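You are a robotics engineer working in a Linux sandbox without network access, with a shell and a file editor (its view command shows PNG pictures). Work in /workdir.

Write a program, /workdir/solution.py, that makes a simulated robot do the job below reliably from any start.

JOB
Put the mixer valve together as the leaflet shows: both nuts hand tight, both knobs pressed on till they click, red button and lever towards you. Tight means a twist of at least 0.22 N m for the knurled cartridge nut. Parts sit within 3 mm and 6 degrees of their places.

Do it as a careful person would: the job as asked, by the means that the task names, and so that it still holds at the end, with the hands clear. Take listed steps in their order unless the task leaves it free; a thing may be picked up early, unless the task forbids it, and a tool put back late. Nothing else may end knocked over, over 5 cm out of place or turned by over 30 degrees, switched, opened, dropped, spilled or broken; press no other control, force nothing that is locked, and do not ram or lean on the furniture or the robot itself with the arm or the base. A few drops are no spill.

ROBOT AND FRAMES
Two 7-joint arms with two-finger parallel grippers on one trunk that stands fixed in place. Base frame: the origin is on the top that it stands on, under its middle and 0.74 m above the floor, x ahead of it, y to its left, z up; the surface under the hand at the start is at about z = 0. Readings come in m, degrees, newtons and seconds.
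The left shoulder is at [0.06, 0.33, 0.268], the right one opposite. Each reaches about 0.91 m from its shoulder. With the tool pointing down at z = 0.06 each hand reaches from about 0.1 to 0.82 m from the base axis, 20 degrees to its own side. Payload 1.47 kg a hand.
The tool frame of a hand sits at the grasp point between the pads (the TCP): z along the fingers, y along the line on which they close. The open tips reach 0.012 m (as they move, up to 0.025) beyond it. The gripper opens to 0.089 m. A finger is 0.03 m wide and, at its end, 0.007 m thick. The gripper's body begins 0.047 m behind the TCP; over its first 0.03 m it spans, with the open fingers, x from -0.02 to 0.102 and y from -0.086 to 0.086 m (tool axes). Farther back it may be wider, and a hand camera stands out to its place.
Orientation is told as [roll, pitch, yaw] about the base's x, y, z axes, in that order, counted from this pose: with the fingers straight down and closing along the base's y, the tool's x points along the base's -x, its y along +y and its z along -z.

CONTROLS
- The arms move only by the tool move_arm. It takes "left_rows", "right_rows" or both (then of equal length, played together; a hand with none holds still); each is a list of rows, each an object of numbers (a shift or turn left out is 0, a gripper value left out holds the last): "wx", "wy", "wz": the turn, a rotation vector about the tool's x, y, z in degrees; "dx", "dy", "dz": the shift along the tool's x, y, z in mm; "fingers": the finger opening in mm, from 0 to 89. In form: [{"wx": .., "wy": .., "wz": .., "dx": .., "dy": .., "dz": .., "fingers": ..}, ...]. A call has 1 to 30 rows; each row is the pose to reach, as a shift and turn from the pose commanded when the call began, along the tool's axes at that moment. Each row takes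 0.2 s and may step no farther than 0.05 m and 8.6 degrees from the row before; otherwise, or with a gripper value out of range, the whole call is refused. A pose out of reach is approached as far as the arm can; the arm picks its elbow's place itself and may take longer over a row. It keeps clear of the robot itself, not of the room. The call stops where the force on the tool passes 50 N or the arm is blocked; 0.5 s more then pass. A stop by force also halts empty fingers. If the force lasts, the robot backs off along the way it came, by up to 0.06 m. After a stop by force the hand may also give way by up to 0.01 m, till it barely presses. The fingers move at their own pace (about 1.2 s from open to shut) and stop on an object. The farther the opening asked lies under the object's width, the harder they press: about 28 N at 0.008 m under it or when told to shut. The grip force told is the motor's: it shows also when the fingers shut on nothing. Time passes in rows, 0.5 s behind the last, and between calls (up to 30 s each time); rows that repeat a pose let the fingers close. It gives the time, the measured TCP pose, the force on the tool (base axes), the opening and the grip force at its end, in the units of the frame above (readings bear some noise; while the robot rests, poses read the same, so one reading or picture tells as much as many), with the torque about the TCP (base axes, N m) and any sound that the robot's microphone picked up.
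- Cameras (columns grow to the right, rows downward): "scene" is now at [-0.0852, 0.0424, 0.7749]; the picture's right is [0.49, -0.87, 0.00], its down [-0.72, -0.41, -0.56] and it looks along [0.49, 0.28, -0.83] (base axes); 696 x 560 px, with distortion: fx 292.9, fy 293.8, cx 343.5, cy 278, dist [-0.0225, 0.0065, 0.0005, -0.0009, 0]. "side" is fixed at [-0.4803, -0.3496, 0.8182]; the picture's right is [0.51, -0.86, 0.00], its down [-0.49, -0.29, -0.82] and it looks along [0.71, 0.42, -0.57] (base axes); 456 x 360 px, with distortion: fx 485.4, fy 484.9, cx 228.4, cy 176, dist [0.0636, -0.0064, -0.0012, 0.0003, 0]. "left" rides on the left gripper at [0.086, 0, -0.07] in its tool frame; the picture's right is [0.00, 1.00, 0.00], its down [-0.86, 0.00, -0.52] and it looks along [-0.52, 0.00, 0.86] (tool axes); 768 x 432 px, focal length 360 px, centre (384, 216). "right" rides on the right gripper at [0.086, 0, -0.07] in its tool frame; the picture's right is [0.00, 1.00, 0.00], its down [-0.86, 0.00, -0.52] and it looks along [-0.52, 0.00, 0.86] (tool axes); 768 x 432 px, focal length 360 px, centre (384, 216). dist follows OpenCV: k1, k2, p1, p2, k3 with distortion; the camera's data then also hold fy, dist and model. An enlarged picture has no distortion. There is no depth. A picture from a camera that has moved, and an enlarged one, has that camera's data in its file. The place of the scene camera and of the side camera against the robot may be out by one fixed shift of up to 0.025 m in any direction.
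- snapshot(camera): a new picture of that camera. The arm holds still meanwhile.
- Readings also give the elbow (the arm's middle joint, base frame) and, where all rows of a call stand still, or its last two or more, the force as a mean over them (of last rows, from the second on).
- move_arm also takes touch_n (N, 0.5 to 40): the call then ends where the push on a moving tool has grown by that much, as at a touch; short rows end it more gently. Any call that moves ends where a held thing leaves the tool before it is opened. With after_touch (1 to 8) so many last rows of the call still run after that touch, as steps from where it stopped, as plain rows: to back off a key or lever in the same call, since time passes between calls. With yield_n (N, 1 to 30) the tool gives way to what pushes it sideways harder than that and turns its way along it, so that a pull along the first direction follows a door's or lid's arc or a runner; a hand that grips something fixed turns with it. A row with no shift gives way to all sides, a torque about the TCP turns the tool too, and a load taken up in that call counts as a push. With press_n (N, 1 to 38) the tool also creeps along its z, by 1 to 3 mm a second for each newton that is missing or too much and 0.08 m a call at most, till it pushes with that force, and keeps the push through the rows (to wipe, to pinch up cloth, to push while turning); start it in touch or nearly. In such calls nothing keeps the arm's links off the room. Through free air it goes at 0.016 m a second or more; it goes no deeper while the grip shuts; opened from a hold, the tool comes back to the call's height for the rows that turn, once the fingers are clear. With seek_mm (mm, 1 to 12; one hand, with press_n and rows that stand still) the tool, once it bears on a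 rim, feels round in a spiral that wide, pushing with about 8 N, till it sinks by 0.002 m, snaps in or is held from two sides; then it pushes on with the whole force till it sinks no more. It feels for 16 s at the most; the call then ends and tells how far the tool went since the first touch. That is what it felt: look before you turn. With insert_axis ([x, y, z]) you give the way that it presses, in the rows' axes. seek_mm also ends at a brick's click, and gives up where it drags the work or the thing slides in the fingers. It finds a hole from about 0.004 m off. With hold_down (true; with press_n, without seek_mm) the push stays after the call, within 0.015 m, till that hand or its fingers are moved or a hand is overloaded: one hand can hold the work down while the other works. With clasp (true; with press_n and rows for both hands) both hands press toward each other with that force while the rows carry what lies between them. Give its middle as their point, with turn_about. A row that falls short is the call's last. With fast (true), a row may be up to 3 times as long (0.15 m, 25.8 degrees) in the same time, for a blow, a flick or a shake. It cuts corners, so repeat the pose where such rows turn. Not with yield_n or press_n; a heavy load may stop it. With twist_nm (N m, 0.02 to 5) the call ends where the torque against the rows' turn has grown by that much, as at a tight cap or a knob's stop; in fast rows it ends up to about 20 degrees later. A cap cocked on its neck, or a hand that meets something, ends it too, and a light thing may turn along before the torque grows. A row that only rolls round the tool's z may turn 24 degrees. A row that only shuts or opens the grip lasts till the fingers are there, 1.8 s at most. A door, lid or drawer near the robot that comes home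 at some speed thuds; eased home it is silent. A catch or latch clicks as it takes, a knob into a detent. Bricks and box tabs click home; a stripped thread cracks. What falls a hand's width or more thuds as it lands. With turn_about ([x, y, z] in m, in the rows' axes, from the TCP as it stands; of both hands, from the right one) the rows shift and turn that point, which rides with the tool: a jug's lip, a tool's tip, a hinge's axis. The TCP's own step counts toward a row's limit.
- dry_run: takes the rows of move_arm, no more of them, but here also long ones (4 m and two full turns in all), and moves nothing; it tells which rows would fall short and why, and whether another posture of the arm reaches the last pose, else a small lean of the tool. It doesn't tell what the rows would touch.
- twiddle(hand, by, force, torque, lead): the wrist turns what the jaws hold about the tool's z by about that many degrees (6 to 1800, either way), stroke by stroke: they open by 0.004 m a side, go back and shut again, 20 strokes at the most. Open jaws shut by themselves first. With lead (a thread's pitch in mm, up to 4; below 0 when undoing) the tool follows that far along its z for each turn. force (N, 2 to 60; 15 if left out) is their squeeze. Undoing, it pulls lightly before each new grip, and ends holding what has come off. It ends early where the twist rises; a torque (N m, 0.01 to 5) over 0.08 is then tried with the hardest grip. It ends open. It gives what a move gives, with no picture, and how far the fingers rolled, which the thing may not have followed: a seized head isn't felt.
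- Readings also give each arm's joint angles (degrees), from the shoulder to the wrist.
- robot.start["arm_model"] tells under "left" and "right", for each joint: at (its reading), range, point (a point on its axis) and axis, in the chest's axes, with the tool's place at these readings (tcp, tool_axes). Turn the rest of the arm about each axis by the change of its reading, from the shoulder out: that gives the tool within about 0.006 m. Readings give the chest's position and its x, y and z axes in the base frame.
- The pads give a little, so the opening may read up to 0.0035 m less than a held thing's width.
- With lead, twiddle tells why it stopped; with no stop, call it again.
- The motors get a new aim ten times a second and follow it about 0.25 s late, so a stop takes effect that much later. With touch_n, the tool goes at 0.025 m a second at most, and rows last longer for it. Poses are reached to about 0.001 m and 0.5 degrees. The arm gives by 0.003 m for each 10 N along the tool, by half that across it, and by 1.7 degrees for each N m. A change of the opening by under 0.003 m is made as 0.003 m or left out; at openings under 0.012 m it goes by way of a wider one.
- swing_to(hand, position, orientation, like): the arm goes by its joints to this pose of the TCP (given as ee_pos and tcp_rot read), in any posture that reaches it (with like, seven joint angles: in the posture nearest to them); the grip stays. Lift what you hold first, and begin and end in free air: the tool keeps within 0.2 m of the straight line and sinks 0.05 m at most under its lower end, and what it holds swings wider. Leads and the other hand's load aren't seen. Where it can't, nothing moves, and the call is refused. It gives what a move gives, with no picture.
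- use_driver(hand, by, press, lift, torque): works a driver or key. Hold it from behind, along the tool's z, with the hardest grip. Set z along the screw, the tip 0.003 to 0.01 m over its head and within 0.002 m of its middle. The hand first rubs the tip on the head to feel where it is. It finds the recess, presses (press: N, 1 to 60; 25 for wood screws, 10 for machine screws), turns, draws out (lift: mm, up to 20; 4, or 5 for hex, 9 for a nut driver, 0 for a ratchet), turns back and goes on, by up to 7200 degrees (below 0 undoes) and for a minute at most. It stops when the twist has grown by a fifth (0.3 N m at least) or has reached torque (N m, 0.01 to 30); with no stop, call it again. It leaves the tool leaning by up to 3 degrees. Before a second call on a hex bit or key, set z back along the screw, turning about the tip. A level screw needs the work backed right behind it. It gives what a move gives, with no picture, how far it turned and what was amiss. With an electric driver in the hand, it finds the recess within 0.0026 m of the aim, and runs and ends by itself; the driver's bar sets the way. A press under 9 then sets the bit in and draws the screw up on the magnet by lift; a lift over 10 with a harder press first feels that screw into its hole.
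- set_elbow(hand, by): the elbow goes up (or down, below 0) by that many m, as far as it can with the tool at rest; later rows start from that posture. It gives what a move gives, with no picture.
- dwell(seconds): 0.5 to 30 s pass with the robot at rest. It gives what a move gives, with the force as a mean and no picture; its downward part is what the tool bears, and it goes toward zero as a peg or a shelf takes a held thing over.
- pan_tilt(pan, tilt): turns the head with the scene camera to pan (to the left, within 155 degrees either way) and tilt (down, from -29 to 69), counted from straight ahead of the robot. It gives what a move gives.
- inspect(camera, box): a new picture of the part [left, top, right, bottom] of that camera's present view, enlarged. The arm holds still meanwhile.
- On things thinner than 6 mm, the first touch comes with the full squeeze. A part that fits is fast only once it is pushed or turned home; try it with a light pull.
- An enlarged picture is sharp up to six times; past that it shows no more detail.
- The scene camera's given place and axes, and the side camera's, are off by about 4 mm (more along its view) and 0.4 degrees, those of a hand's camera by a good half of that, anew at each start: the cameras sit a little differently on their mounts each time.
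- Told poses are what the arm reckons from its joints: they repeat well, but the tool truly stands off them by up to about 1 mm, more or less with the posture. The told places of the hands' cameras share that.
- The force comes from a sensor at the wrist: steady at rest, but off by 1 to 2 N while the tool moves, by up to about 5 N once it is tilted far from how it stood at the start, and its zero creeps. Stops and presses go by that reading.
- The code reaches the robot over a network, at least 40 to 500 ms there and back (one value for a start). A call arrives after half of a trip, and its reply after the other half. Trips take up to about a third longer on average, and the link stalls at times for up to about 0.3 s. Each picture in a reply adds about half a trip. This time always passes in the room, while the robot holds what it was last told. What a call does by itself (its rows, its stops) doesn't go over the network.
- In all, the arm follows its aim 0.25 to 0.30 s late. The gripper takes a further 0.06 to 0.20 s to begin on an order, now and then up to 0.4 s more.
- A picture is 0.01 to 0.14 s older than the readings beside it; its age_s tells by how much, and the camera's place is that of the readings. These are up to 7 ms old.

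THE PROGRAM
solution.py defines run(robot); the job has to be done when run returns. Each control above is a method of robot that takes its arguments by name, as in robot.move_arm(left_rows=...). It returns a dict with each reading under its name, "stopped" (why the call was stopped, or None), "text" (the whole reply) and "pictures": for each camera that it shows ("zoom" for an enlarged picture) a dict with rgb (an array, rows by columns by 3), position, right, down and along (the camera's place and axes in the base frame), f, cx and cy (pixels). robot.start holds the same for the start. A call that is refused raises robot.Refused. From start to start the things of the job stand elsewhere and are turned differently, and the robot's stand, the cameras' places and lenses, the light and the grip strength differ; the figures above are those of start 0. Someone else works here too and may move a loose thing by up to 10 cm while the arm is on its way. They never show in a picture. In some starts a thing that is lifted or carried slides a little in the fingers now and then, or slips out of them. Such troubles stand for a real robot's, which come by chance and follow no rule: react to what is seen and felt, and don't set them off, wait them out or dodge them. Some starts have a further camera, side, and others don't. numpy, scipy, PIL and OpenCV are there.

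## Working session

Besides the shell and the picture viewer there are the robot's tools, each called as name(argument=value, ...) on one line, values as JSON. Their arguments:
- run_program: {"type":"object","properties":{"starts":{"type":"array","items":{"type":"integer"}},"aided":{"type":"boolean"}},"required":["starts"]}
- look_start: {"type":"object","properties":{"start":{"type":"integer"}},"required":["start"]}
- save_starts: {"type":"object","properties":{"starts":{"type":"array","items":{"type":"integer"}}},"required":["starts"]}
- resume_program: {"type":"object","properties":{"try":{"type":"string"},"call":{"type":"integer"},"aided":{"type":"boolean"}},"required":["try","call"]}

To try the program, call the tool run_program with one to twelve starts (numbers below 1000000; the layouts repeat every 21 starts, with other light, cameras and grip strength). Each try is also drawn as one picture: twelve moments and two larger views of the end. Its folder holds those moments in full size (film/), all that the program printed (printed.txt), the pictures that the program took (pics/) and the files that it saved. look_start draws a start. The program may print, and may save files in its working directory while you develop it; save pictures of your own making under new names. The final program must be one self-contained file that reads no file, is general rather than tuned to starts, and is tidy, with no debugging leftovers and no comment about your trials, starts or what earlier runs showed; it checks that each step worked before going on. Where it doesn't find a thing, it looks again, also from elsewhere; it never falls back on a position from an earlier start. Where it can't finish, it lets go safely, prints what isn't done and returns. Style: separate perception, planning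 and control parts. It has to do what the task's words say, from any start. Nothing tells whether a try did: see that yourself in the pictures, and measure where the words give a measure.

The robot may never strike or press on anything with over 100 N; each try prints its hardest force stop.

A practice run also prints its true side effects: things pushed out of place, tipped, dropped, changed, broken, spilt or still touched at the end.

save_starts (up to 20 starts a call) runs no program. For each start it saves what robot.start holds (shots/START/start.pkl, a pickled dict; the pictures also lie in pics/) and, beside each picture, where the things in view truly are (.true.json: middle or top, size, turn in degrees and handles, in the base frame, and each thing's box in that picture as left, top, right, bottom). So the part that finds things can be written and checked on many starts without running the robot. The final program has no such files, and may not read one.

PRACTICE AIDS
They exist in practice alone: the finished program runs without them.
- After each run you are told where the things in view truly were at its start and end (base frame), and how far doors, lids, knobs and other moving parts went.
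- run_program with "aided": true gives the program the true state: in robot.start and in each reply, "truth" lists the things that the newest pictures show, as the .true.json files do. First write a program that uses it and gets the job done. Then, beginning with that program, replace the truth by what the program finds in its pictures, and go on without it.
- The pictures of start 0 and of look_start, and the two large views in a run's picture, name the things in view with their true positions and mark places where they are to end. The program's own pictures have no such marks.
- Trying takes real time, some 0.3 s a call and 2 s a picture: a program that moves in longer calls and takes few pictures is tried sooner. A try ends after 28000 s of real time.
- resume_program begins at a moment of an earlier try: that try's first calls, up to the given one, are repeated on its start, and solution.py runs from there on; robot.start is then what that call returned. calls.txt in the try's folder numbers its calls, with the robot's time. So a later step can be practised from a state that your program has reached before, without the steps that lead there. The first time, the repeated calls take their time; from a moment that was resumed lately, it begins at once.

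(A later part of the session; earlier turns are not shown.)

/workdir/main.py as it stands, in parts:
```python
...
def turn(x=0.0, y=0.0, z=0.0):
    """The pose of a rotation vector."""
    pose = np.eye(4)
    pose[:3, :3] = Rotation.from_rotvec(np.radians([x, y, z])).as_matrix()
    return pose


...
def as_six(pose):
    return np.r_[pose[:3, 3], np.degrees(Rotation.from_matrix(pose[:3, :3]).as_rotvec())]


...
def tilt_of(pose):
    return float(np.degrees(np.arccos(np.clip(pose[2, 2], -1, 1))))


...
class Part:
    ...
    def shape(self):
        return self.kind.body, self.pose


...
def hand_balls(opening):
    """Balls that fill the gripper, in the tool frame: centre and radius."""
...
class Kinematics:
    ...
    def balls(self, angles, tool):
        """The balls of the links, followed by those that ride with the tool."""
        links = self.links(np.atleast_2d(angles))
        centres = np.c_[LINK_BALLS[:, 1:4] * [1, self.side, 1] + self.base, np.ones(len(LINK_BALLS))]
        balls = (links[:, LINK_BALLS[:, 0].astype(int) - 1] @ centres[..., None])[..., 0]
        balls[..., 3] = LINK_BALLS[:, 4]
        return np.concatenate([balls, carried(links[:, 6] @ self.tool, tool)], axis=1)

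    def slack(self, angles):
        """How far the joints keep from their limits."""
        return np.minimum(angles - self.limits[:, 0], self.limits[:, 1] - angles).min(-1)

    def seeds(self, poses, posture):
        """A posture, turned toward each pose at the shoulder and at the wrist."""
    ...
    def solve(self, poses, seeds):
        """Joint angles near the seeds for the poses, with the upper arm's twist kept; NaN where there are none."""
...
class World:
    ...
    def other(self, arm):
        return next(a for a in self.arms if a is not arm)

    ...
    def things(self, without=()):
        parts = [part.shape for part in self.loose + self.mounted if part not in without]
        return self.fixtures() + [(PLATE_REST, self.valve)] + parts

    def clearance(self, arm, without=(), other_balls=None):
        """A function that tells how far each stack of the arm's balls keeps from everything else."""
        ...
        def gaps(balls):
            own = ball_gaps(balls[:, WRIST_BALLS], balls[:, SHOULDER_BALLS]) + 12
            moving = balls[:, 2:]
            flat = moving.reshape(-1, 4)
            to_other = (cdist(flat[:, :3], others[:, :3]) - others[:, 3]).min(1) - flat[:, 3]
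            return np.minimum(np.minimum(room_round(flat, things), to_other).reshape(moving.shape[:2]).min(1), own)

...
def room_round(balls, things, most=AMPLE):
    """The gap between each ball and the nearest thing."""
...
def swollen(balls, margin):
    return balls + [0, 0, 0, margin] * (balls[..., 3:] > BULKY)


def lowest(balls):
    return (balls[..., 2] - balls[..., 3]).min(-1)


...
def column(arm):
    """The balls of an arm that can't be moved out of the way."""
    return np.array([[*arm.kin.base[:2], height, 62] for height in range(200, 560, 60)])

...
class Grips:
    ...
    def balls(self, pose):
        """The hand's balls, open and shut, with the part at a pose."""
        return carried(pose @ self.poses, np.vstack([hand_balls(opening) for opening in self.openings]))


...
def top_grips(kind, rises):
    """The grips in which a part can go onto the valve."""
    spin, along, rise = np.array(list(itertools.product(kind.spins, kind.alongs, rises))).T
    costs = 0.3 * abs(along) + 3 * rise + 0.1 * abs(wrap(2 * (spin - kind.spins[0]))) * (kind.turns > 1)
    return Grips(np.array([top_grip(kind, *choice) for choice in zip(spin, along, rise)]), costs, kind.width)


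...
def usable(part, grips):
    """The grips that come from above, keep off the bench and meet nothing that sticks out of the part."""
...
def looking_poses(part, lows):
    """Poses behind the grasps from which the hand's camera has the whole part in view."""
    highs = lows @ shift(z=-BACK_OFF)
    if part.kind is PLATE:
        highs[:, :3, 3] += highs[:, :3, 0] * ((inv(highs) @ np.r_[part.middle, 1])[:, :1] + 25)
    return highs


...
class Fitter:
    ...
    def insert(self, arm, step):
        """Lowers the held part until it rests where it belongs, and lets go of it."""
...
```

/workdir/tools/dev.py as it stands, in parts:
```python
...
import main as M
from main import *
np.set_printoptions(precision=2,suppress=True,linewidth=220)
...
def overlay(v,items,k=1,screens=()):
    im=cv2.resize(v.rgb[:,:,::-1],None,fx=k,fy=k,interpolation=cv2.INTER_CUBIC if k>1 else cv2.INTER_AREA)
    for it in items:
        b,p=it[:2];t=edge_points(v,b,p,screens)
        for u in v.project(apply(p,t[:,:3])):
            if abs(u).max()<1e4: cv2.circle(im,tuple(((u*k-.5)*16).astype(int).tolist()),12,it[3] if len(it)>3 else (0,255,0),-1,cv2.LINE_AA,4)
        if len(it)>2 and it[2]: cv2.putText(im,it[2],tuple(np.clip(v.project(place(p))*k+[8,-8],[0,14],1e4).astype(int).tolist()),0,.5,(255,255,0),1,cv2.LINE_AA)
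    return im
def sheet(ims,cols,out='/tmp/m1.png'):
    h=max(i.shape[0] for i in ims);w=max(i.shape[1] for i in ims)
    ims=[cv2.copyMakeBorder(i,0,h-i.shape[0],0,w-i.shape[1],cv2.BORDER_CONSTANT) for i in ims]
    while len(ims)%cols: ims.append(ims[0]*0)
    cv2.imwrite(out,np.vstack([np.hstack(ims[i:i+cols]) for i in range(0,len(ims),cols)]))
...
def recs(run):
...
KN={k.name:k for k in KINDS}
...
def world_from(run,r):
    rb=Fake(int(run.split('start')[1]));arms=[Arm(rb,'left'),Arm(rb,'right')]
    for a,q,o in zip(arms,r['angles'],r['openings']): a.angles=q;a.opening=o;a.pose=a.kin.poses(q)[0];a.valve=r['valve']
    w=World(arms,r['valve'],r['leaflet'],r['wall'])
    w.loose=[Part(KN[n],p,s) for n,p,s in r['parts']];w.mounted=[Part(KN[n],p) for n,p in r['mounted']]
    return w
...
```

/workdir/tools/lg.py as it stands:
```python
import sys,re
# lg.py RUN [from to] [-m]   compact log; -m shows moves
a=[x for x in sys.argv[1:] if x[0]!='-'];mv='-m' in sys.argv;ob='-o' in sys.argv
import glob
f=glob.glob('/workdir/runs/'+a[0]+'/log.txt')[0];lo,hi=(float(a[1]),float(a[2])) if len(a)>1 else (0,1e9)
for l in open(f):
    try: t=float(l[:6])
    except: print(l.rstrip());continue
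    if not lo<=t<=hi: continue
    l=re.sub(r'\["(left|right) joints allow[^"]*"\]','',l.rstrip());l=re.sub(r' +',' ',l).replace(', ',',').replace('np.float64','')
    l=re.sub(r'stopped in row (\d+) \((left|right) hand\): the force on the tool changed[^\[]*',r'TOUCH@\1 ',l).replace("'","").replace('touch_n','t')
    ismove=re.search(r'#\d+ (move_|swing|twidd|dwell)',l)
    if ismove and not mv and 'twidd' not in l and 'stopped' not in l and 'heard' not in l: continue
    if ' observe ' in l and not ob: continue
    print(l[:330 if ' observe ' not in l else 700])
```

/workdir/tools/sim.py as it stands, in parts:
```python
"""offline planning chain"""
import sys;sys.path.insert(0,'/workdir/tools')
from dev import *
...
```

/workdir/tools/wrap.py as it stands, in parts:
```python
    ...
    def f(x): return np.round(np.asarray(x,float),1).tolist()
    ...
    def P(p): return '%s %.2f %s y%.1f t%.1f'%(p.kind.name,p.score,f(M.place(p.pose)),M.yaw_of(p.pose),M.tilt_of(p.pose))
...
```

run_program(starts=[100,101,102,103,104,105])

```text
start 100: the program ran to its end; ended at 631 s after 259 calls; force stops 0; side effects: none; picture: runs/019_start100/film.png
truly, at the start (base frame, m): white thermostatic cartridge middle [0.34, -0.021, 0.031], turned -137.0 degrees; chrome sleeve middle [0.341, 0.213, 0.023], turned -15.0 degrees; blue flow cartridge middle [0.503, 0.147, 0.031], turned -65.0 degrees; chrome sleeve middle [0.336, -0.144, 0.023], turned 64.0 degrees; red stop ring middle [0.64, 0.299, 0.005], turned -101.0 degrees; chrome face plate middle [0.372, 0.349, 0.005], turned 162.0 degrees; knurled cartridge nut middle [0.498, 0.28, 0.008], turned 178.0 degrees; temperature knob middle [0.582, 0.34, 0.015], turned -10.0 degrees; knurled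 cartridge nut middle [0.239, 0.107, 0.008], turned 118.0 degrees; lever knob middle [0.222, 0.001, 0.015], turned 76.0 degrees; leaflet middle [0.624, 0.012, 0.133], turned -132.0 degrees
truly, at the end (base frame, m): white thermostatic cartridge middle [0.426, 0.171, 0.079], turned -107.0 degrees; chrome sleeve middle [0.366, 0.111, 0.071], turned -45.0 degrees; blue flow cartridge middle [0.366, 0.111, 0.079], turned -65.0 degrees; chrome sleeve middle [0.426, 0.171, 0.071], turned 64.0 degrees; red stop ring middle [0.426, 0.171, 0.086], turned -160.0 degrees; chrome face plate middle [0.396, 0.141, 0.073], turned -135.0 degrees; knurled cartridge nut middle [0.426, 0.171, 0.074], turned -138.0 degrees; temperature knob middle [0.424, 0.173, 0.109], turned -135.0 degrees; knurled cartridge nut middle [0.366, 0.112, 0.074], turned 85.0 degrees; lever knob middle [0.357, 0.121, 0.109], turned -134.0 degrees
138 fit Setback('the fingers missed the cartridge nut')
The mixer valve is assembled.
t 631.0 real 1165 cpu 31

start 101: the program ran to its end; ended at 1025 s after 377 calls; force stops 0; side effects: none; picture: runs/019_start101/film.png
truly, at the start (base frame, m): white thermostatic cartridge middle [0.108, -0.136, 0.031], turned 18.0 degrees; chrome sleeve middle [0.42, 0.292, 0.023], turned 45.0 degrees; blue flow cartridge middle [0.37, 0.265, 0.031], turned -76.0 degrees; chrome sleeve middle [0.3, 0.003, 0.023], turned 144.0 degrees; red stop ring middle [0.441, 0.143, 0.005], turned 122.0 degrees; chrome face plate middle [0.173, 0.197, 0.012], turned 53.0 degrees; knurled cartridge nut middle [0.108, -0.037, 0.008], turned 179.0 degrees; temperature knob middle [0.531, 0.276, 0.015], turned -90.0 degrees; knurled cartridge nut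 middle [0.222, -0.204, 0.008], turned 175.0 degrees; lever knob middle [-0.042, 0.087, 0.015], turned -38.0 degrees; leaflet middle [0.486, -0.051, 0.133], turned -127.0 degrees
truly, at the end (base frame, m): white thermostatic cartridge middle [0.285, 0.101, 0.079], turned 62.0 degrees; chrome sleeve middle [0.284, 0.1, 0.071], turned -15.0 degrees; blue flow cartridge middle [0.225, 0.041, 0.079], turned -106.0 degrees; chrome sleeve middle [0.225, 0.041, 0.071], turned 144.0 degrees; red stop ring middle [0.284, 0.101, 0.086], turned 122.0 degrees; chrome face plate middle [0.173, 0.197, 0.012], turned 53.0 degrees; knurled cartridge nut middle [0.284, 0.1, 0.074], turned 75.0 degrees; temperature knob middle [0.531, 0.276, 0.015], turned -90.0 degrees; knurled cartridge nut middle [0.225, 0.041, 0.074], turned 172.0 degrees; lever knob middle [-0.042, 0.087, 0.015], turned -38.0 degrees
122 set_down cartridge nut
503 fit Setback("the face plate can't be reached")
503 search; 515 fit Setback("the face plate can't be reached")
515 search; 522 search; 531 search; 538 search; 558 fit Setback("the face plate can't be reached")
558 search; 577 fit Setback("the face plate can't be reached")
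577 search; 589 search; 606 fit Setback("the face plate can't be reached")
606 search; 617 search; 627 search; 640 search; 683 fit Setback("the face plate can't be reached")
683 search; 696 search; 706 search; 722 search; 748 search; 762 search; 771 search; 779 search; 788 search; 796 search; 832 search; 844 search; 852 search; 864 search; 893 search; 904 search; 911 search; 921 search; 935 search; 948 search; 955 search; 962 search; 968 search; 975 search; 990 search; 1003 search; 1012 search; 1018 search; 1025 fit GiveUp("I can't find the face plate")
Stopped: I can't find the face plate. Not done: face plate, temperature knob, lever knob.
t 1024.8 real 2018 cpu 358

start 102: the program ran to its end; ended at 845 s after 333 calls; force stops 0; side effects: none; picture: runs/019_start102/film.png
truly, at the start (base frame, m): white thermostatic cartridge middle [0.261, 0.185, 0.031], turned 0.0 degrees; chrome sleeve middle [0.535, 0.351, 0.023], turned 122.0 degrees; blue flow cartridge middle [0.323, 0.031, 0.031], turned 159.0 degrees; chrome sleeve middle [0.078, 0.208, 0.023], turned 70.0 degrees; red stop ring middle [0.236, 0.297, 0.005], turned 130.0 degrees; chrome face plate middle [0.388, 0.339, 0.005], turned -23.0 degrees; knurled cartridge nut middle [0.62, 0.335, 0.008], turned 80.0 degrees; temperature knob middle [0.444, 0.138, 0.015], turned 167.0 degrees; knurled cartridge nut middle [0.107, -0.146, 0.008], turned 53.0 degrees; lever knob middle [0.127, -0.014, 0.015], turned 114.0 degrees; leaflet middle [0.498, -0.058, 0.133], turned -141.0 degrees
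truly, at the end (base frame, m): white thermostatic cartridge middle [0.355, 0.171, 0.079], turned -15.0 degrees; chrome sleeve middle [0.296, 0.111, 0.071], turned 91.0 degrees; blue flow cartridge middle [0.295, 0.111, 0.079], turned 158.0 degrees; chrome sleeve middle [0.355, 0.17, 0.071], turned -21.0 degrees; red stop ring middle [0.355, 0.171, 0.086], turned 115.0 degrees; chrome face plate middle [0.326, 0.141, 0.073], turned -135.0 degrees; knurled cartridge nut middle [0.355, 0.171, 0.074], turned 14.0 degrees; temperature knob middle [0.353, 0.173, 0.109], turned -137.0 degrees; knurled cartridge nut middle [0.296, 0.112, 0.074], turned 102.0 degrees; lever knob middle [0.286, 0.121, 0.109], turned -135.0 degrees
116 travel Slipped('the cartridge nut slipped from the fingers')
120 search; 155 fit Setback('the fingers missed the cartridge nut')
462 travel Setback("the right arm can't go that way: it found no way there; nothing moved")
478 travel Setback("the right arm can't go that way: it found no way there; nothing moved")
478 set_down sleeve
657 fit Slipped('the lever knob slipped from the fingers')
660 search; 756 set_down lever knob
The mixer valve is assembled.
t 844.5 real 1680 cpu 148

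start 103: the program ran to its end; ended at 595 s after 245 calls; force stops 0; side effects: none; picture: runs/019_start103/film.png
truly, at the start (base frame, m): white thermostatic cartridge middle [0.339, 0.179, 0.031], turned 165.0 degrees; chrome sleeve middle [0.538, 0.277, 0.023], turned 38.0 degrees; blue flow cartridge middle [0.47, 0.113, 0.031], turned -160.0 degrees; chrome sleeve middle [0.119, 0.012, 0.023], turned 55.0 degrees; red stop ring middle [0.453, 0.332, 0.005], turned -180.0 degrees; chrome face plate middle [0.204, 0.068, 0.005], turned 116.0 degrees; knurled cartridge nut middle [0.616, 0.367, 0.008], turned -36.0 degrees; temperature knob middle [0.395, 0.374, 0.015], turned -147.0 degrees; knurled cartridge nut middle [0.209, 0.239, 0.008], turned -133.0 degrees; lever knob middle [0.289, -0.16, 0.015], turned -122.0 degrees; leaflet middle [0.634, 0.038, 0.133], turned -133.0 degrees
truly, at the end (base frame, m): white thermostatic cartridge middle [0.426, 0.171, 0.079], turned 165.0 degrees; chrome sleeve middle [0.426, 0.171, 0.071], turned 12.0 degrees; blue flow cartridge middle [0.366, 0.111, 0.079], turned -145.0 degrees; chrome sleeve middle [0.366, 0.112, 0.071], turned 85.0 degrees; red stop ring middle [0.426, 0.171, 0.086], turned 105.0 degrees; chrome face plate middle [0.396, 0.141, 0.073], turned -135.0 degrees; knurled cartridge nut middle [0.366, 0.112, 0.074], turned -128.0 degrees; temperature knob middle [0.424, 0.173, 0.109], turned -134.0 degrees; knurled cartridge nut middle [0.426, 0.171, 0.074], turned -92.0 degrees; lever knob middle [0.357, 0.121, 0.109], turned -135.0 degrees
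The mixer valve is assembled.
t 594.8 real 1163 cpu 27

start 104: the program ran to its end; ended at 3525 s after 630 calls; force stops 0; side effects: none; picture: runs/019_start104/film.png
truly, at the start (base frame, m): white thermostatic cartridge middle [0.266, 0.052, 0.031], turned -79.0 degrees; chrome sleeve middle [0.464, 0.346, 0.023], turned 42.0 degrees; blue flow cartridge middle [0.542, 0.142, 0.031], turned 47.0 degrees; chrome sleeve middle [0.41, 0.028, 0.023], turned 155.0 degrees; red stop ring middle [0.337, 0.191, 0.005], turned 76.0 degrees; chrome face plate middle [0.258, 0.277, 0.011], turned 86.0 degrees; knurled cartridge nut middle [0.624, 0.402, 0.008], turned 47.0 degrees; temperature knob middle [0.515, 0.436, 0.015], turned -38.0 degrees; knurled cartridge nut middle [0.301, -0.041, 0.008], turned -14.0 degrees; lever knob middle [0.129, 0.121, 0.015], turned 33.0 degrees; leaflet middle [0.565, -0.043, 0.133], turned -141.0 degrees
truly, at the end (base frame, m): white thermostatic cartridge middle [0.426, 0.171, 0.079], turned -79.0 degrees; chrome sleeve middle [0.367, 0.112, 0.071], turned -3.0 degrees; blue flow cartridge middle [0.367, 0.112, 0.079], turned 63.0 degrees; chrome sleeve middle [0.426, 0.171, 0.071], turned 170.0 degrees; red stop ring middle [0.425, 0.171, 0.086], turned 60.0 degrees; chrome face plate middle [0.395, 0.141, 0.073], turned -135.0 degrees; knurled cartridge nut middle [0.366, 0.112, 0.074], turned -2.0 degrees; temperature knob middle [0.515, 0.436, 0.015], turned -38.0 degrees; knurled cartridge nut middle [0.426, 0.171, 0.074], turned -32.0 degrees; lever knob middle [0.129, 0.121, 0.015], turned 33.0 degrees
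495 search; 498 search; 501 search; 502 search; 845 fit Setback("I can't get hold of the temperature knob")
1034 travel Setback('there is no free way')
1137 search; 1428 fit Setback("I can't get hold of the temperature knob")
1600 fit Setback('the fingers missed the temperature knob')
1682 fit Setback("the temperature knob can't be reached")
1682 search; 1890 travel Setback('there is no free way')
1890 travel Setback('there is no free way')
2086 search; 2295 fit Setback('the fingers missed the temperature knob')
2431 search; 2550 fit Setback("the temperature knob can't be reached")
2550 search; 2703 search; 2978 fit Setback("I can't get hold of the temperature knob")
3234 fit Setback("I can't get hold of the temperature knob")
3498 search; 3525 travel Setback('there is no free way')
3525 carry_out GiveUp(Setback('there is no free way'))
Stopped: there is no free way. Not done: temperature knob, lever knob.
t 3524.8 real 7895 cpu 2712

start 105: the program ran to its end; ended at 570 s after 260 calls; force stops 0; side effects: none; picture: runs/019_start105/film.png
truly, at the start (base frame, m): white thermostatic cartridge middle [0.178, -0.085, 0.031], turned 144.0 degrees; chrome sleeve middle [0.485, 0.102, 0.023], turned -135.0 degrees; blue flow cartridge middle [0.705, 0.399, 0.031], turned 117.0 degrees; chrome sleeve middle [0.241, -0.106, 0.023], turned -159.0 degrees; red stop ring middle [0.605, 0.391, 0.005], turned -111.0 degrees; chrome face plate middle [0.355, 0.444, 0.005], turned -26.0 degrees; knurled cartridge nut middle [0.545, 0.307, 0.008], turned -95.0 degrees; temperature knob middle [0.51, 0.475, 0.015], turned 154.0 degrees; knurled cartridge nut middle [0.134, 0.019, 0.008], turned 37.0 degrees; lever knob middle [0.237, 0.354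, 0.015], turned -168.0 degrees; leaflet middle [0.563, -0.05, 0.133], turned -127.0 degrees
truly, at the end (base frame, m): white thermostatic cartridge middle [0.426, 0.171, 0.079], turned 174.0 degrees; chrome sleeve middle [0.427, 0.171, 0.071], turned -135.0 degrees; blue flow cartridge middle [0.366, 0.111, 0.079], turned 87.0 degrees; chrome sleeve middle [0.367, 0.112, 0.071], turned -114.0 degrees; red stop ring middle [0.426, 0.171, 0.086], turned -157.0 degrees; chrome face plate middle [0.397, 0.142, 0.073], turned -135.0 degrees; knurled cartridge nut middle [0.366, 0.112, 0.074], turned 173.0 degrees; temperature knob middle [0.424, 0.173, 0.109], turned -136.0 degrees; knurled cartridge nut middle [0.426, 0.171, 0.074], turned 78.0 degrees; lever knob middle [0.357, 0.121, 0.109], turned -136.0 degrees
31 search; 42 search; 54 search; The mixer valve is assembled.
t 570.2 real 1055 cpu 32
```

```bash
cd /workdir; python3 tools/lg.py 019_start101 478 580 | cut -c1-260; echo; python3 tools/lg.py 019_start104 485 620 | grep -v fallen | cut -c1-260
```

```text
 481.0 #182 in hand 0.1s sleeve 0.67 change [-0.48 -0.19 0.34] [-0.13 0.16 0. ] hold [-0.37 -0.07 50.53]
 490.0 #185 let go sleeve 0.00 [225.1,41.4,48.2] y-0.2 t0.3 bottom 48.1
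 493.5 #188 on seat sleeve 0.99 [-0.28 0.88 0.45 -0.03 -0.05 -0. ]
 493.5 #188 === STEP face plate
 493.5 #188 plan_grasp 0.1s (right,66.49,detours 0,[164.3,183.6,23.0],lean 0,[79,28,0,116,0,36,26])
 502.9 #194 refind face plate 0.93 [173.2,196.6,8.3] y52.6 t16.9 was face plate 0.92 [173.3,196.6,8.3] y52.6 t16.6
 502.9 #194 plan_grasp 0.2s None
 502.9 #194 plan_grasp 0.1s None
 502.9 #194 plan_grasp 0.1s None
 502.9 #194 EXC in fit Setback("the face plate cant be reached")
 502.9 #194 plan_search 0.1s (right,-0.47,detours 0,[60.0,89.9,260.0],lean 0,[90,-11,0,123,0,68,135])
 511.6 #197 plan_grasp 0.3s None
 511.6 #197 plan_part_view 0.3s (right,21.42,detours 0,[190.4,186.8,137.8],lean 0,[76,17,0,110,0,52,106])
 515.3 #200 refind face plate 0.88 [173.4,195.8,8.1] y52.6 t16.7 was face plate 0.75 [173.4,196.0,8.2] y52.6 t16.7
 515.3 #200 plan_grasp 0.2s None
 515.3 #200 plan_grasp 0.1s None
 515.3 #200 plan_grasp 0.1s None
 515.3 #200 EXC in fit Setback("the face plate cant be reached")
 515.3 #200 plan_search 0.1s (right,-0.47,detours 0,[215.3,249.5,240.0],lean 0,[75,25,0,81,0,73,45])
 521.8 #203 plan_search 0.2s (left,-0.2,detours 0,[660.0,329.9,240.0],lean 0,[0,26,0,81,0,73,45])
 531.2 #207 plan_search 0.1s (left,-0.23,detours 0,[215.1,-249.6,240.0],lean 0,[75,26,0,81,0,73,135])
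 538.1 #210 plan_search 0.1s (left,-0.21,detours 0,[59.9,-90.0,260.0],lean 0,[90,-11,0,123,0,68,45])
 542.5 #212 fallen 2.0s face plate 0.92 [175.8,195.7,7.6] y52.4 t16.8 mid [174.9,196.4,11.4]
 542.5 #212 fallen 1.9s face plate 0.26 [213.2,243.7,8.5] y-127.6 t16.7 mid [212.3,244.4,12.3]
 542.5 #212 fallen 1.9s face plate 0.38 [153.1,151.2,31.7] y65.6 t23.0 mid [153.5,152.7,35.4]
 542.5 #212 plan_part_view 0.4s (right,23.93,detours 0,[192.2,206.4,136.4],lean 0,[76,21,0,105,0,54,46])
 558.1 #217 fallen 1.8s face plate 0.75 [173.7,195.8,7.9] y52.7 t16.8 mid [172.8,196.5,11.7]
 558.1 #217 fallen 1.3s face plate 0.50 [47.3,40.9,33.4] y-131.4 t19.8 mid [46.4,39.9,37.1]
 558.1 #217 fallen 1.6s face plate 0.36 [114.5,368.5,21.8] y-82.2 t41.9 mid [111.9,368.0,24.8]
 558.1 #218 refind face plate 0.77 [173.6,195.7,7.9] y52.7 t16.8 was face plate 0.57 [173.7,195.8,7.9] y52.7 t16.8
 558.1 #218 refind face plate 0.77 [173.6,195.7,7.9] y52.7 t16.8 was face plate 0.70 [175.8,195.7,7.6] y52.4 t16.8
 558.1 #218 plan_grasp 0.2s None
 558.1 #218 plan_grasp 0.1s None
 558.1 #218 plan_grasp 0.1s None
 558.1 #218 EXC in fit Setback("the face plate cant be reached")
 558.1 #218 plan_search 0.1s (right,-0.61,detours 0,[168.7,75.5,260.0],lean 0,[75,-11,0,123,0,68,135])
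 569.0 #220 fallen 1.5s face plate 0.81 [174.0,196.4,7.0] y52.6 t16.5 mid [173.1,197.1,10.9]
 569.0 #220 fallen 1.5s face plate 0.28 [224.7,263.7,6.3] y-127.0 t16.2 mid [223.8,264.4,10.1]
 569.0 #220 fallen 1.6s face plate 0.27 [123.3,128.6,9.1] y-127.0 t16.8 mid [122.4,129.4,12.9]
 569.0 #220 plan_part_view 0.3s (right,21.33,detours 0,[190.4,187.1,135.9],lean 0,[76,18,0,110,0,52,106])
 577.2 #222 fallen 2.2s face plate 0.87 [173.4,195.5,7.5] y52.6 t16.8 mid [172.5,196.2,11.3]
 577.2 #222 fallen 2.1s face plate 0.44 [45.9,38.0,31.5] y18.4 t21.8 mid [44.4,37.7,35.2]
 577.2 #222 fallen 2.1s face plate 0.51 [99.0,294.5,33.4] y-49.7 t22.0 mid [97.9,295.7,37.1]
 577.2 #223 refind face plate 0.88 [173.4,195.6,7.5] y52.6 t16.9 was face plate 0.57 [173.4,195.5,7.5] y52.6 t16.8
 577.2 #223 refind face plate 0.88 [173.4,195.6,7.5] y52.6 t16.8 was face plate 0.54 [174.0,196.4,7.0] y52.6 t16.5
 577.2 #223 plan_grasp 0.3s None
 577.2 #223 plan_grasp 0.1s None
 577.2 #223 plan_grasp 0.1s None
 577.2 #223 EXC in fit Setback("the face plate cant be reached")
 577.2 #223 plan_search 0.1s (right,-0.59,detours 0,[215.3,249.5,240.0],lean 0,[75,25,0,81,0,73,45])

 491.9 #196 let go face plate 0.00 [395.9,142.2,67.3] y-134.8 t0.2 bottom 67.0
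 494.9 #199 on seat face plate 0.82 [ 0.54 -0.7 1.39 0.14 -0.82 0.45]
 494.9 #199 === STEP temperature knob
 494.9 #199 plan_search 0.1s (left,-0.26,detours 0,[282.2,389.5,300.0],lean 0,[-15,-51,0,145,0,86,-45])
 498.5 #201 plan_search 0.1s (left,-0.22,detours 0,[259.3,445.0,300.0],lean 0,[-30,-51,0,145,0,86,-45])
 500.6 #203 plan_search 0.1s (left,-0.21,detours 0,[259.3,445.0,300.0],lean 0,[-30,-51,0,145,0,86,-45])
 502.4 #205 plan_search 0.1s (left,-0.21,detours 0,[259.3,445.0,300.0],lean 0,[-30,-51,0,145,0,86,-45])
 504.2 #207 plan_part_view 0.3s (right,62.92,detours 0,[230.2,294.7,159.7],lean 0,[75,39,0,73,0,68,105])
 531.3 #211 refind temperature knob 0.43 [105.7,348.1,44.1] y105.7 t118.8 was temperature knob 0.64 [107.8,352.4,44.2] y114.8 t118.8
 531.3 #211 plan_part_view 0.3s (left,45.05,detours 0,[151.7,476.6,218.3],lean 0,[-58,-68,0,164,0,84,-28])
 559.2 #216 refind temperature knob 0.12 [118.5,455.8,40.3] y137.4 t89.8 was temperature knob 0.70 [124.1,455.2,40.2] y132.1 t89.8
 559.2 #216 plan_part_view 0.3s (right,121.04,detours 0,[222.4,263.2,161.9],lean 0,[75,31,0,85,0,64,105])
 585.5 #221 refind temperature knob 0.18 [101.0,345.5,37.3] y50.3 t90.1 was temperature knob 0.64 [98.8,339.1,37.3] y55.1 t90.1
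 585.5 #221 plan_part_view 0.3s (left,57.17,detours 0,[142.7,438.6,199.4],lean 0,[-53,-81,0,170,0,91,-53])
 611.6 #226 refind temperature knob 0.05 [141.6,442.7,20.9] y-52.5 t90.8 was temperature knob 0.73 [135.4,447.4,20.9] y-46.2 t90.8
 611.6 #226 plan_part_view 0.3s (left,24.9,detours 0,[210.3,612.2,153.1],lean 0,[-62,-24,0,153,0,51,-32])
```

```bash
cd /workdir; python3 tools/lg.py 019_start104 0 100 -o | grep observe | cut -c1-700 | head -3;  python3 tools/lg.py 019_start104 494 532 -o | grep  "observe\|fallen" | cut -c1-400 | head -40; ls runs/019_start104/pics | wc -l
```

```text
 29.6 #36 observe 1.9s stop ring 0.95 [337.4,192.2,0.0] y0.0 t0.0 | cartridge nut 0.91 [300.0,-40.2,0.0] y0.0 t0.0 | sleeve 0.89 [409.1,27.6,0.0] y0.0 t0.0 | cartridge nut 0.87 [625.3,399.9,0.0] y0.0 t0.0 | sleeve 0.83 [464.3,344.6,0.0] y0.0 t0.0 | lever knob 0.80 [121.7,134.2,0.0] y30.0 t0.0 | face plate 0.80 [258.5,277.5,6.0] y84.9 t4.8 | white cartridge 0.80 [266.0,52.8,0.0] y0.0 t0.0 | temperature knob 0.79 [517.6,435.7,0.0] y-40.0 t0.0 | blue cartridge 0.73 [540.1,141.8,0.0] y0.0 t0.0
 37.8 #39 observe 1.5s stop ring 0.94 [337.8,192.2,0.0] y0.0 t0.0 | cartridge nut 0.93 [301.8,-41.0,0.0] y0.0 t0.0 | sleeve 0.89 [409.1,27.6,0.0] y0.0 t0.0 | cartridge nut 0.87 [625.3,399.9,0.0] y0.0 t0.0 | sleeve 0.83 [464.3,344.6,0.0] y0.0 t0.0 | lever knob 0.80 [121.7,134.2,0.0] y30.0 t0.0 | face plate 0.80 [258.5,277.5,6.0] y84.9 t4.8 | temperature knob 0.79 [517.6,435.7,0.0] y-40.0 t0.0 | blue cartridge 0.73 [540.1,141.8,0.0] y0.0 t0.0 | white cartridge 0.66 [266.4,52.8,0.0] y0.0 t0.0
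 65.5 #56 observe 1.1s stop ring 0.94 [337.8,192.2,0.0] y0.0 t0.0 | cartridge nut 0.93 [301.8,-41.0,0.0] y0.0 t0.0 | cartridge nut 0.87 [625.3,399.9,0.0] y0.0 t0.0 | sleeve 0.84 [411.3,28.6,0.0] y0.0 t0.0 | sleeve 0.83 [464.3,344.6,0.0] y0.0 t0.0 | lever knob 0.80 [121.7,134.2,0.0] y30.0 t0.0 | face plate 0.80 [258.5,277.5,6.0] y84.9 t4.8 | temperature knob 0.79 [517.6,435.7,0.0] y-40.0 t0.0 | blue cartridge 0.69 [540.3,143.6,0.0] y0.0 t0.0
 498.5 #201 observe 0.7s lever knob 0.83 [121.7,131.5,0.0] y34.2 t0.0
 500.6 #203 observe 0.7s lever knob 0.82 [121.7,130.7,0.0] y34.2 t0.0
 502.4 #205 observe 0.6s lever knob 0.82 [121.7,132.3,0.0] y34.2 t0.0
 504.2 #207 fallen 3.0s temperature knob 0.64 [107.8,352.4,44.2] y114.8 t118.8 mid [117.7,359.7,34.7]
 504.2 #207 fallen 3.0s temperature knob 0.58 [218.7,610.9,23.8] y133.4 t78.8 mid [229.8,621.5,24.4]
 504.2 #207 fallen 2.9s temperature knob 0.21 [21.7,84.0,15.7] y92.0 t24.3 mid [28.9,80.4,28.8]
 504.2 #207 fallen 2.8s temperature knob 0.53 [-2.4,426.9,20.8] y3.5 t90.4 mid [-2.9,411.6,18.6]
 504.2 #207 fallen 2.9s temperature knob 0.15 [299.9,453.5,20.7] y174.1 t90.0 mid [303.1,468.5,18.8]
 504.2 #207 fallen 2.8s temperature knob 0.17 [263.1,569.6,20.7] y-134.8 t90.1 mid [253.4,581.5,18.8]
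 504.2 #207 observe 18.1s lever knob 0.82 [122.3,132.6,0.0] y30.0 t0.0 | temperature knob 0.64 [107.8,352.4,44.2] y114.8 t118.8
 531.3 #210 fallen 3.1s temperature knob 0.59 [106.0,339.2,36.1] y122.8 t114.6 mid [116.8,346.2,27.5]
 531.3 #210 fallen 3.5s temperature knob 0.61 [112.5,305.7,38.9] y51.7 t125.8 mid [119.9,297.5,27.9]
 531.3 #210 fallen 3.5s temperature knob 0.16 [301.5,420.6,19.5] y148.4 t48.7 mid [301.3,433.2,28.4]
 531.3 #210 fallen 3.6s temperature knob 0.70 [124.1,455.2,40.2] y132.1 t89.8 mid [134.4,466.6,38.3]
 531.3 #210 fallen 3.6s temperature knob 0.67 [164.9,451.9,20.7] y-54.9 t90.2 mid [151.6,444.3,18.6]
 531.3 #210 fallen 3.2s temperature knob 0.11 [276.7,512.5,27.8] y37.0 t61.5 mid [266.4,503.7,35.2]
 531.3 #210 observe 21.2s lever knob 0.82 [122.3,132.6,0.0] y30.0 t0.0 | temperature knob 0.70 [124.1,455.2,40.2] y132.1 t89.8
558
```

```bash
cd /workdir; python3 tools/lg.py 019_start104 60 496 -o | grep observe | sed 's/| [a-z ]*[^e] [0-9.]* \[[^]]*\] y[-0-9.]* t[0-9.]* //g' | awk '{s=$1" "$2; if (match($0,/temperature knob [^|]*/)) s=s" "substr($0,RSTART,RLENGTH); print s}'; cat > /tmp/v1.py <<'E'
import sys;sys.path.insert(0,'/workdir/tools')
from dev import *
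run=sys.argv[1];ns=[int(x) for x in sys.argv[2:]]
R=[r for r in recs(run) if r['tag']=='observe' and r['n'] in ns and r['view']]
ims=[]
for r in R:
    v=r['view'];ims.append(overlay(v,[(KN[n].body,p,'%s %.2f'%(n[:5],s)) for n,p,s in r['parts']]))
    cv2.putText(ims[-1],'#%d'%r['n'],(4,14),0,.5,(0,0,255),1)
sheet(ims,2)
E
python3 /tmp/v1.py 019_start104 201 207 210 215
```

```text
65.5 #56
94.3 #73 temperature knob 0.79 [517.6,435.7,0.0] y-40.0 t0.0
243.3 #101 temperature knob 0.76 [516.9,436.6,0.0] y-40.0 t0.0
373.8 #127 temperature knob 0.76 [516.9,436.6,0.0] y-40.0 t0.0
400.2 #145 temperature knob 0.76 [516.9,436.6,0.0] y-40.0 t0.0
432.3 #164
467.4 #184Traceback (most recent call last):
  File "/tmp/v1.py", line 4, in <module>
    R=[r for r in recs(run) if r['tag']=='observe' and r['n'] in ns and r['view']]
                  ~~~~^^^^^
  File "/workdir/tools/dev.py", line 32, in recs
    rec=pickle.load(open(run+'/rec.pkl','rb'))
ModuleNotFoundError: No module named 'mainmod'
```

View /tmp/m1.png

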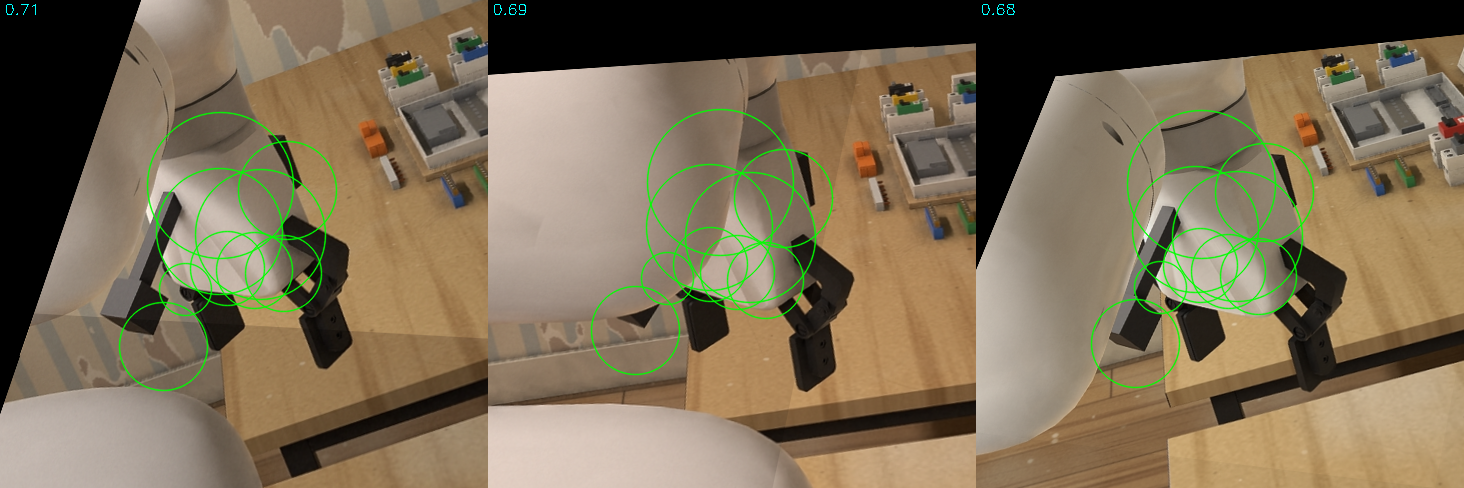

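```bash
cd /workdir; sed -i "s/^from main import \*/from main import *\nsys.modules['mainmod']=M/" tools/dev.py; python3 /tmp/v1.py 019_start104 164 201 207 210 
```

```text
(no output)
```

View /tmp/m1.png

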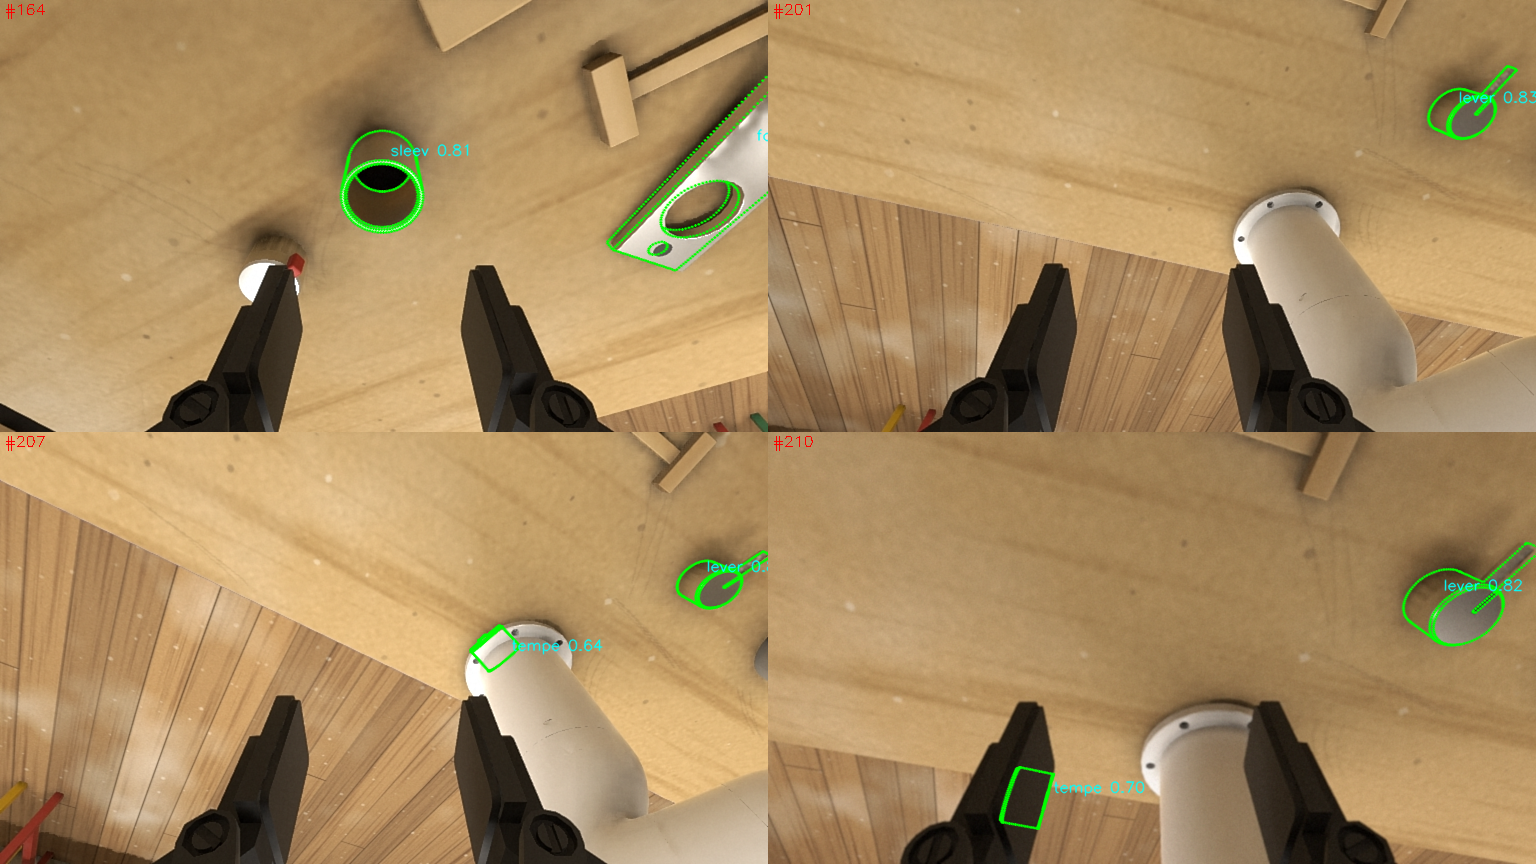

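```bash
cd /workdir; cat > /tmp/d2.py <<'E'
import sys;sys.path.insert(0,'/workdir/tools')
from sim import *
R=recs('019_start101');o=[r for r in R if r['tag']=='observe' and r['n']<=194][-1];f=[r for r in R if r['tag']=='refind' and r['n']==194][0]
W=world_from('019_start101',o);p=Part(PLATE,f['pose'],.9);W.loose=[x for x in W.loose if x.kind is not PLATE]+[p]
print(P(p),p.bottom,as_six(inv(W.valve)@p.pose))
g=top_grips(PLATE,(0,2,4));print(lowest(swollen(g.balls(p.pose),6)))
u=usable(p,g);print(len(u.poses))
b=u.balls(p.pose)
for body,pose in W.things([p]): print(body.low,room_round(b.reshape(-1,4),[(body,pose)]).reshape(b.shape[:2]).min(1).round(1))
v=o['view'];im=overlay(v,[(FACE_PLATE,p.pose),(PLATE_REST,W.valve)]);sheet([im,overlay(f['view'],[(FACE_PLATE,p.pose),(PLATE_REST,W.valve)])],2)
E
python3 /tmp/d2.py
```

```text
face plate 0.90 [173.2 196.6   8.3] y53 t17 0.04482593032360249 [ -30.99 -146.45    8.27   -1.63   25.31 -170.44]
[0.39 2.31 4.22 0.41 2.33 4.24 0.37 2.28 4.2  0.43 2.35 4.26 0.35 2.26 4.18 0.39 2.31 4.22 0.41 2.33 4.24 0.37 2.28 4.2  0.43 2.35 4.26 0.35 2.26 4.18]
20
[-134.  -55.    0.] [50.  50.  50.  50.  50.  50.  49.4 50.  50.  50.  50.  50.  50.  50.  50.  50.  49.4 50.  50.  50. ]
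[-216.   -104.18  -34.77] [50. 50. 50. 50. 50. 50. 50. 50. 50. 50. 50. 50. 50. 50. 50. 50. 50. 50. 50. 50.]
[-1500.   -20.  -100.] [50. 50. 50. 50. 50. 50. 50. 50. 50. 50. 50. 50. 50. 50. 50. 50. 50. 50. 50. 50.]
[-109.  -51.    0.] [50. 50. 50. 50. 50. 50. 50. 50. 50. 50. 50. 50. 50. 50. 50. 50. 50. 50. 50. 50.]
[-22. -22.   0.] [50. 50. 50. 50. 50. 50. 50. 50. 50. 50. 50. 50. 50. 50. 50. 50. 50. 50. 50. 50.]
[-115.  -64.    0.] [28.  27.5 37.3 36.9 22.1 21.6 49.4 48.9 20.5 19.9 28.  27.5 37.3 36.9 22.1 21.6 49.4 48.9 20.5 19.9]
[-115.  -64.    0.] [50. 50. 50. 50. 50. 50. 50. 50. 50. 50. 50. 50. 50. 50. 50. 50. 50. 50. 50. 50.]
[ -73. -160.    0.] [ 8.7 10.6  9.5 11.1  8.6 10.5 10.6 12.1  8.6 10.5  8.7 10.6  9.5 11.1  8.6 10.5 10.6 12.1  8.6 10.5]
[-20.7 -47.7   0. ] [50. 50. 50. 50. 50. 50. 50. 50. 50. 50. 50. 50. 50. 50. 50. 50. 50. 50. 50. 50.]
[-20.7 -25.7   0. ] [50. 50. 50. 50. 50. 50. 50. 50. 50. 50. 50. 50. 50. 50. 50. 50. 50. 50. 50. 50.]
[-12. -12.   0.] [50. 50. 50. 50. 50. 50. 50. 50. 50. 50. 50. 50. 50. 50. 50. 50. 50. 50. 50. 50.]
[-12. -12.   0.] [50. 50. 50. 50. 50. 50. 50. 50. 50. 50. 50. 50. 50. 50. 50. 50. 50. 50. 50. 50.]
[-17.65 -17.65   0.  ] [50. 50. 50. 50. 50. 50. 50. 50. 50. 50. 50. 50. 50. 50. 50. 50. 50. 50. 50. 50.]
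[-17.65 -17.65   0.  ] [50. 50. 50. 50. 50. 50. 50. 50. 50. 50. 50. 50. 50. 50. 50. 50. 50. 50. 50. 50.]
[-14.75 -14.75   0.  ] [50. 50. 50. 50. 50. 50. 50. 50. 50. 50. 50. 50. 50. 50. 50. 50. 50. 50. 50. 50.]
[-21.1 -21.1   0. ] [50. 50. 50. 50. 50. 50. 50. 50. 50. 50. 50. 50. 50. 50. 50. 50. 50. 50. 50. 50.]
[-21.1 -21.1   0. ] [50. 50. 50. 50. 50. 50. 50. 50. 50. 50. 50. 50. 50. 50. 50. 50. 50. 50. 50. 50.]
```

View /tmp/m1.png

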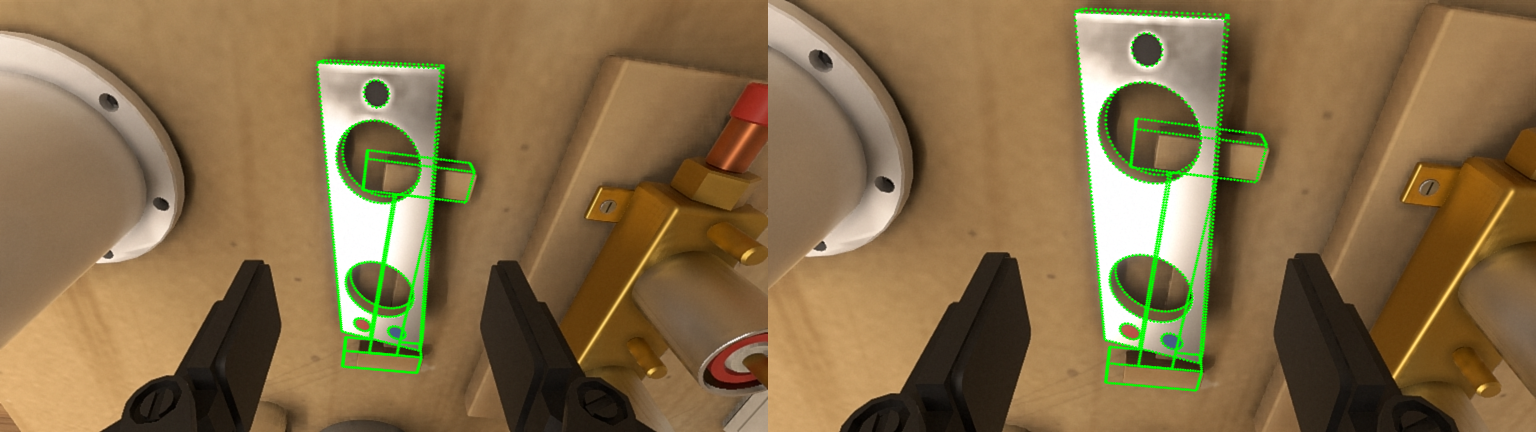

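```bash
cd /workdir; cat >> /tmp/d2.py <<'E'
for less in (0,6,10):
  q=Part(PLATE,p.pose@turn(x=less*np.sign(-p.pose[2,1])))
  print('tilt',tilt_of(q.pose))
  u=usable(q,top_grips(PLATE,(2,)));lows=q.pose@u.poses;highs=looking_poses(q,lows)
  for arm in W.arms:
    kin=arm.kin;gaps=W.clearance(arm,[p],column(W.other(arm)));g2=W.clearance(arm,[p],column(W.other(arm))+[9999,0,0,0]);tool=np.vstack([hand_balls(o) for o in u.openings])
    for tw in (0,35,-35,70,-70):
        lo=kin.solve(lows,kin.seeds(lows,np.add(PLAIN,[0,0,tw,0,0,0,0])));ok=kin.slack(lo)>7
        if not ok.any(): continue
        hi=kin.solve(highs[ok],lo[ok]);print(arm.hand,tw,gaps(kin.balls(lo[ok],tool)).round(),gaps(kin.balls(np.nan_to_num(hi),tool)).round(),g2(kin.balls(lo[ok],tool)).round())
E
python3 /tmp/d2.py | tail -22
```

```text
[-17.65 -17.65   0.  ] [50. 50. 50. 50. 50. 50. 50. 50. 50. 50. 50. 50. 50. 50. 50. 50. 50. 50. 50. 50.]
[-14.75 -14.75   0.  ] [50. 50. 50. 50. 50. 50. 50. 50. 50. 50. 50. 50. 50. 50. 50. 50. 50. 50. 50. 50.]
[-21.1 -21.1   0. ] [50. 50. 50. 50. 50. 50. 50. 50. 50. 50. 50. 50. 50. 50. 50. 50. 50. 50. 50. 50.]
[-21.1 -21.1   0. ] [50. 50. 50. 50. 50. 50. 50. 50. 50. 50. 50. 50. 50. 50. 50. 50. 50. 50. 50. 50.]
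tilt 16.888956119051706
right 0 [-10.  -1. -16.  11. -17. -10.  -1. -16.  11. -17.] [-19. -19. -19. -19. -19. -44. -44. -44. -44. -44.] [ 9.  9.  9. 11.  9.  9.  9.  9. 11.  9.]
right 35 [-10.  -1. -16.  11. -17. -10.  -1. -16.  11. -17.] [-19. -19. -19. -19. -19. -44. -44. -44. -44. -44.] [ 9.  9.  9. 11.  9.  9.  9.  9. 11.  9.]
right -35 [-10.  -1. -16.  11. -17. -10.  -1. -16.  11. -17.] [-19. -19. -19. -19. -19. -44. -44. -44. -44. -44.] [ 9.  9.  9. 11.  9.  9.  9.  9. 11.  9.]
right 70 [-10.  -1. -16.  11. -17. -10.  -1. -16.  11. -17.] [-19. -19. -19. -19. -19. -44. -44. -44. -44. -44.] [ 9.  9.  9. 11.  9.  9.  9.  9. 11.  9.]
right -70 [-32. -44. -27. -58. -25.] [-44. -44. -44. -44. -44.] [-32. -44. -27. -58. -25.]
tilt 10.889016176559538
right 0 [6. 7. 6. 9. 6. 6. 7. 6. 9. 6.] [10. 10. 10. 10. 10. -7. -7. -7. -7. -7.] [6. 7. 6. 9. 6. 6. 7. 6. 9. 6.]
right 35 [6. 7. 6. 9. 6. 6. 7. 6. 9. 6.] [10. 10. 10. 10. 10. -7. -7. -7. -7. -7.] [6. 7. 6. 9. 6. 6. 7. 6. 9. 6.]
right -35 [6. 7. 6. 9. 6. 6. 7. 6. 9. 6.] [10. 10. 10. 10. 10. -7. -7. -7. -7. -7.] [6. 7. 6. 9. 6. 6. 7. 6. 9. 6.]
right 70 [6. 7. 6. 9. 6. 6. 7. 6. 9. 6.] [10. 10. 10. 10. 10. -7. -7. -7. -7. -7.] [6. 7. 6. 9. 6. 6. 7. 6. 9. 6.]
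right -70 [-28. -43. -16. -58. -14.] [-7. -7. -7. -7. -7.] [-28. -43. -16. -58. -14.]
tilt 6.889113249904442
right 0 [5. 6. 3. 8. 3. 5. 6. 3. 8. 3.] [31. 31. 31. 31. 31. 13. 13. 13. 13. 13.] [5. 6. 3. 8. 3. 5. 6. 3. 8. 3.]
right 35 [5. 6. 3. 8. 3. 5. 6. 3. 8. 3.] [31. 31. 31. 31. 31. 13. 13. 13. 13. 13.] [5. 6. 3. 8. 3. 5. 6. 3. 8. 3.]
right -35 [5. 6. 3. 8. 3. 5. 6. 3. 8. 3.] [31. 31. 31. 31. 31. 13. 13. 13. 13. 13.] [5. 6. 3. 8. 3. 5. 6. 3. 8. 3.]
right 70 [5. 6. 3. 8. 3. 5. 6. 3. 8. 3.] [31. 31. 31. 31. 31. 13. 13. 13. 13. 13.] [5. 6. 3. 8. 3. 5. 6. 3. 8. 3.]
right -70 [-24. -38.  -9. -49.  -7.] [10. 10. 10. 10. 10.] [-24. -38.  -9. -49.  -7.]
```

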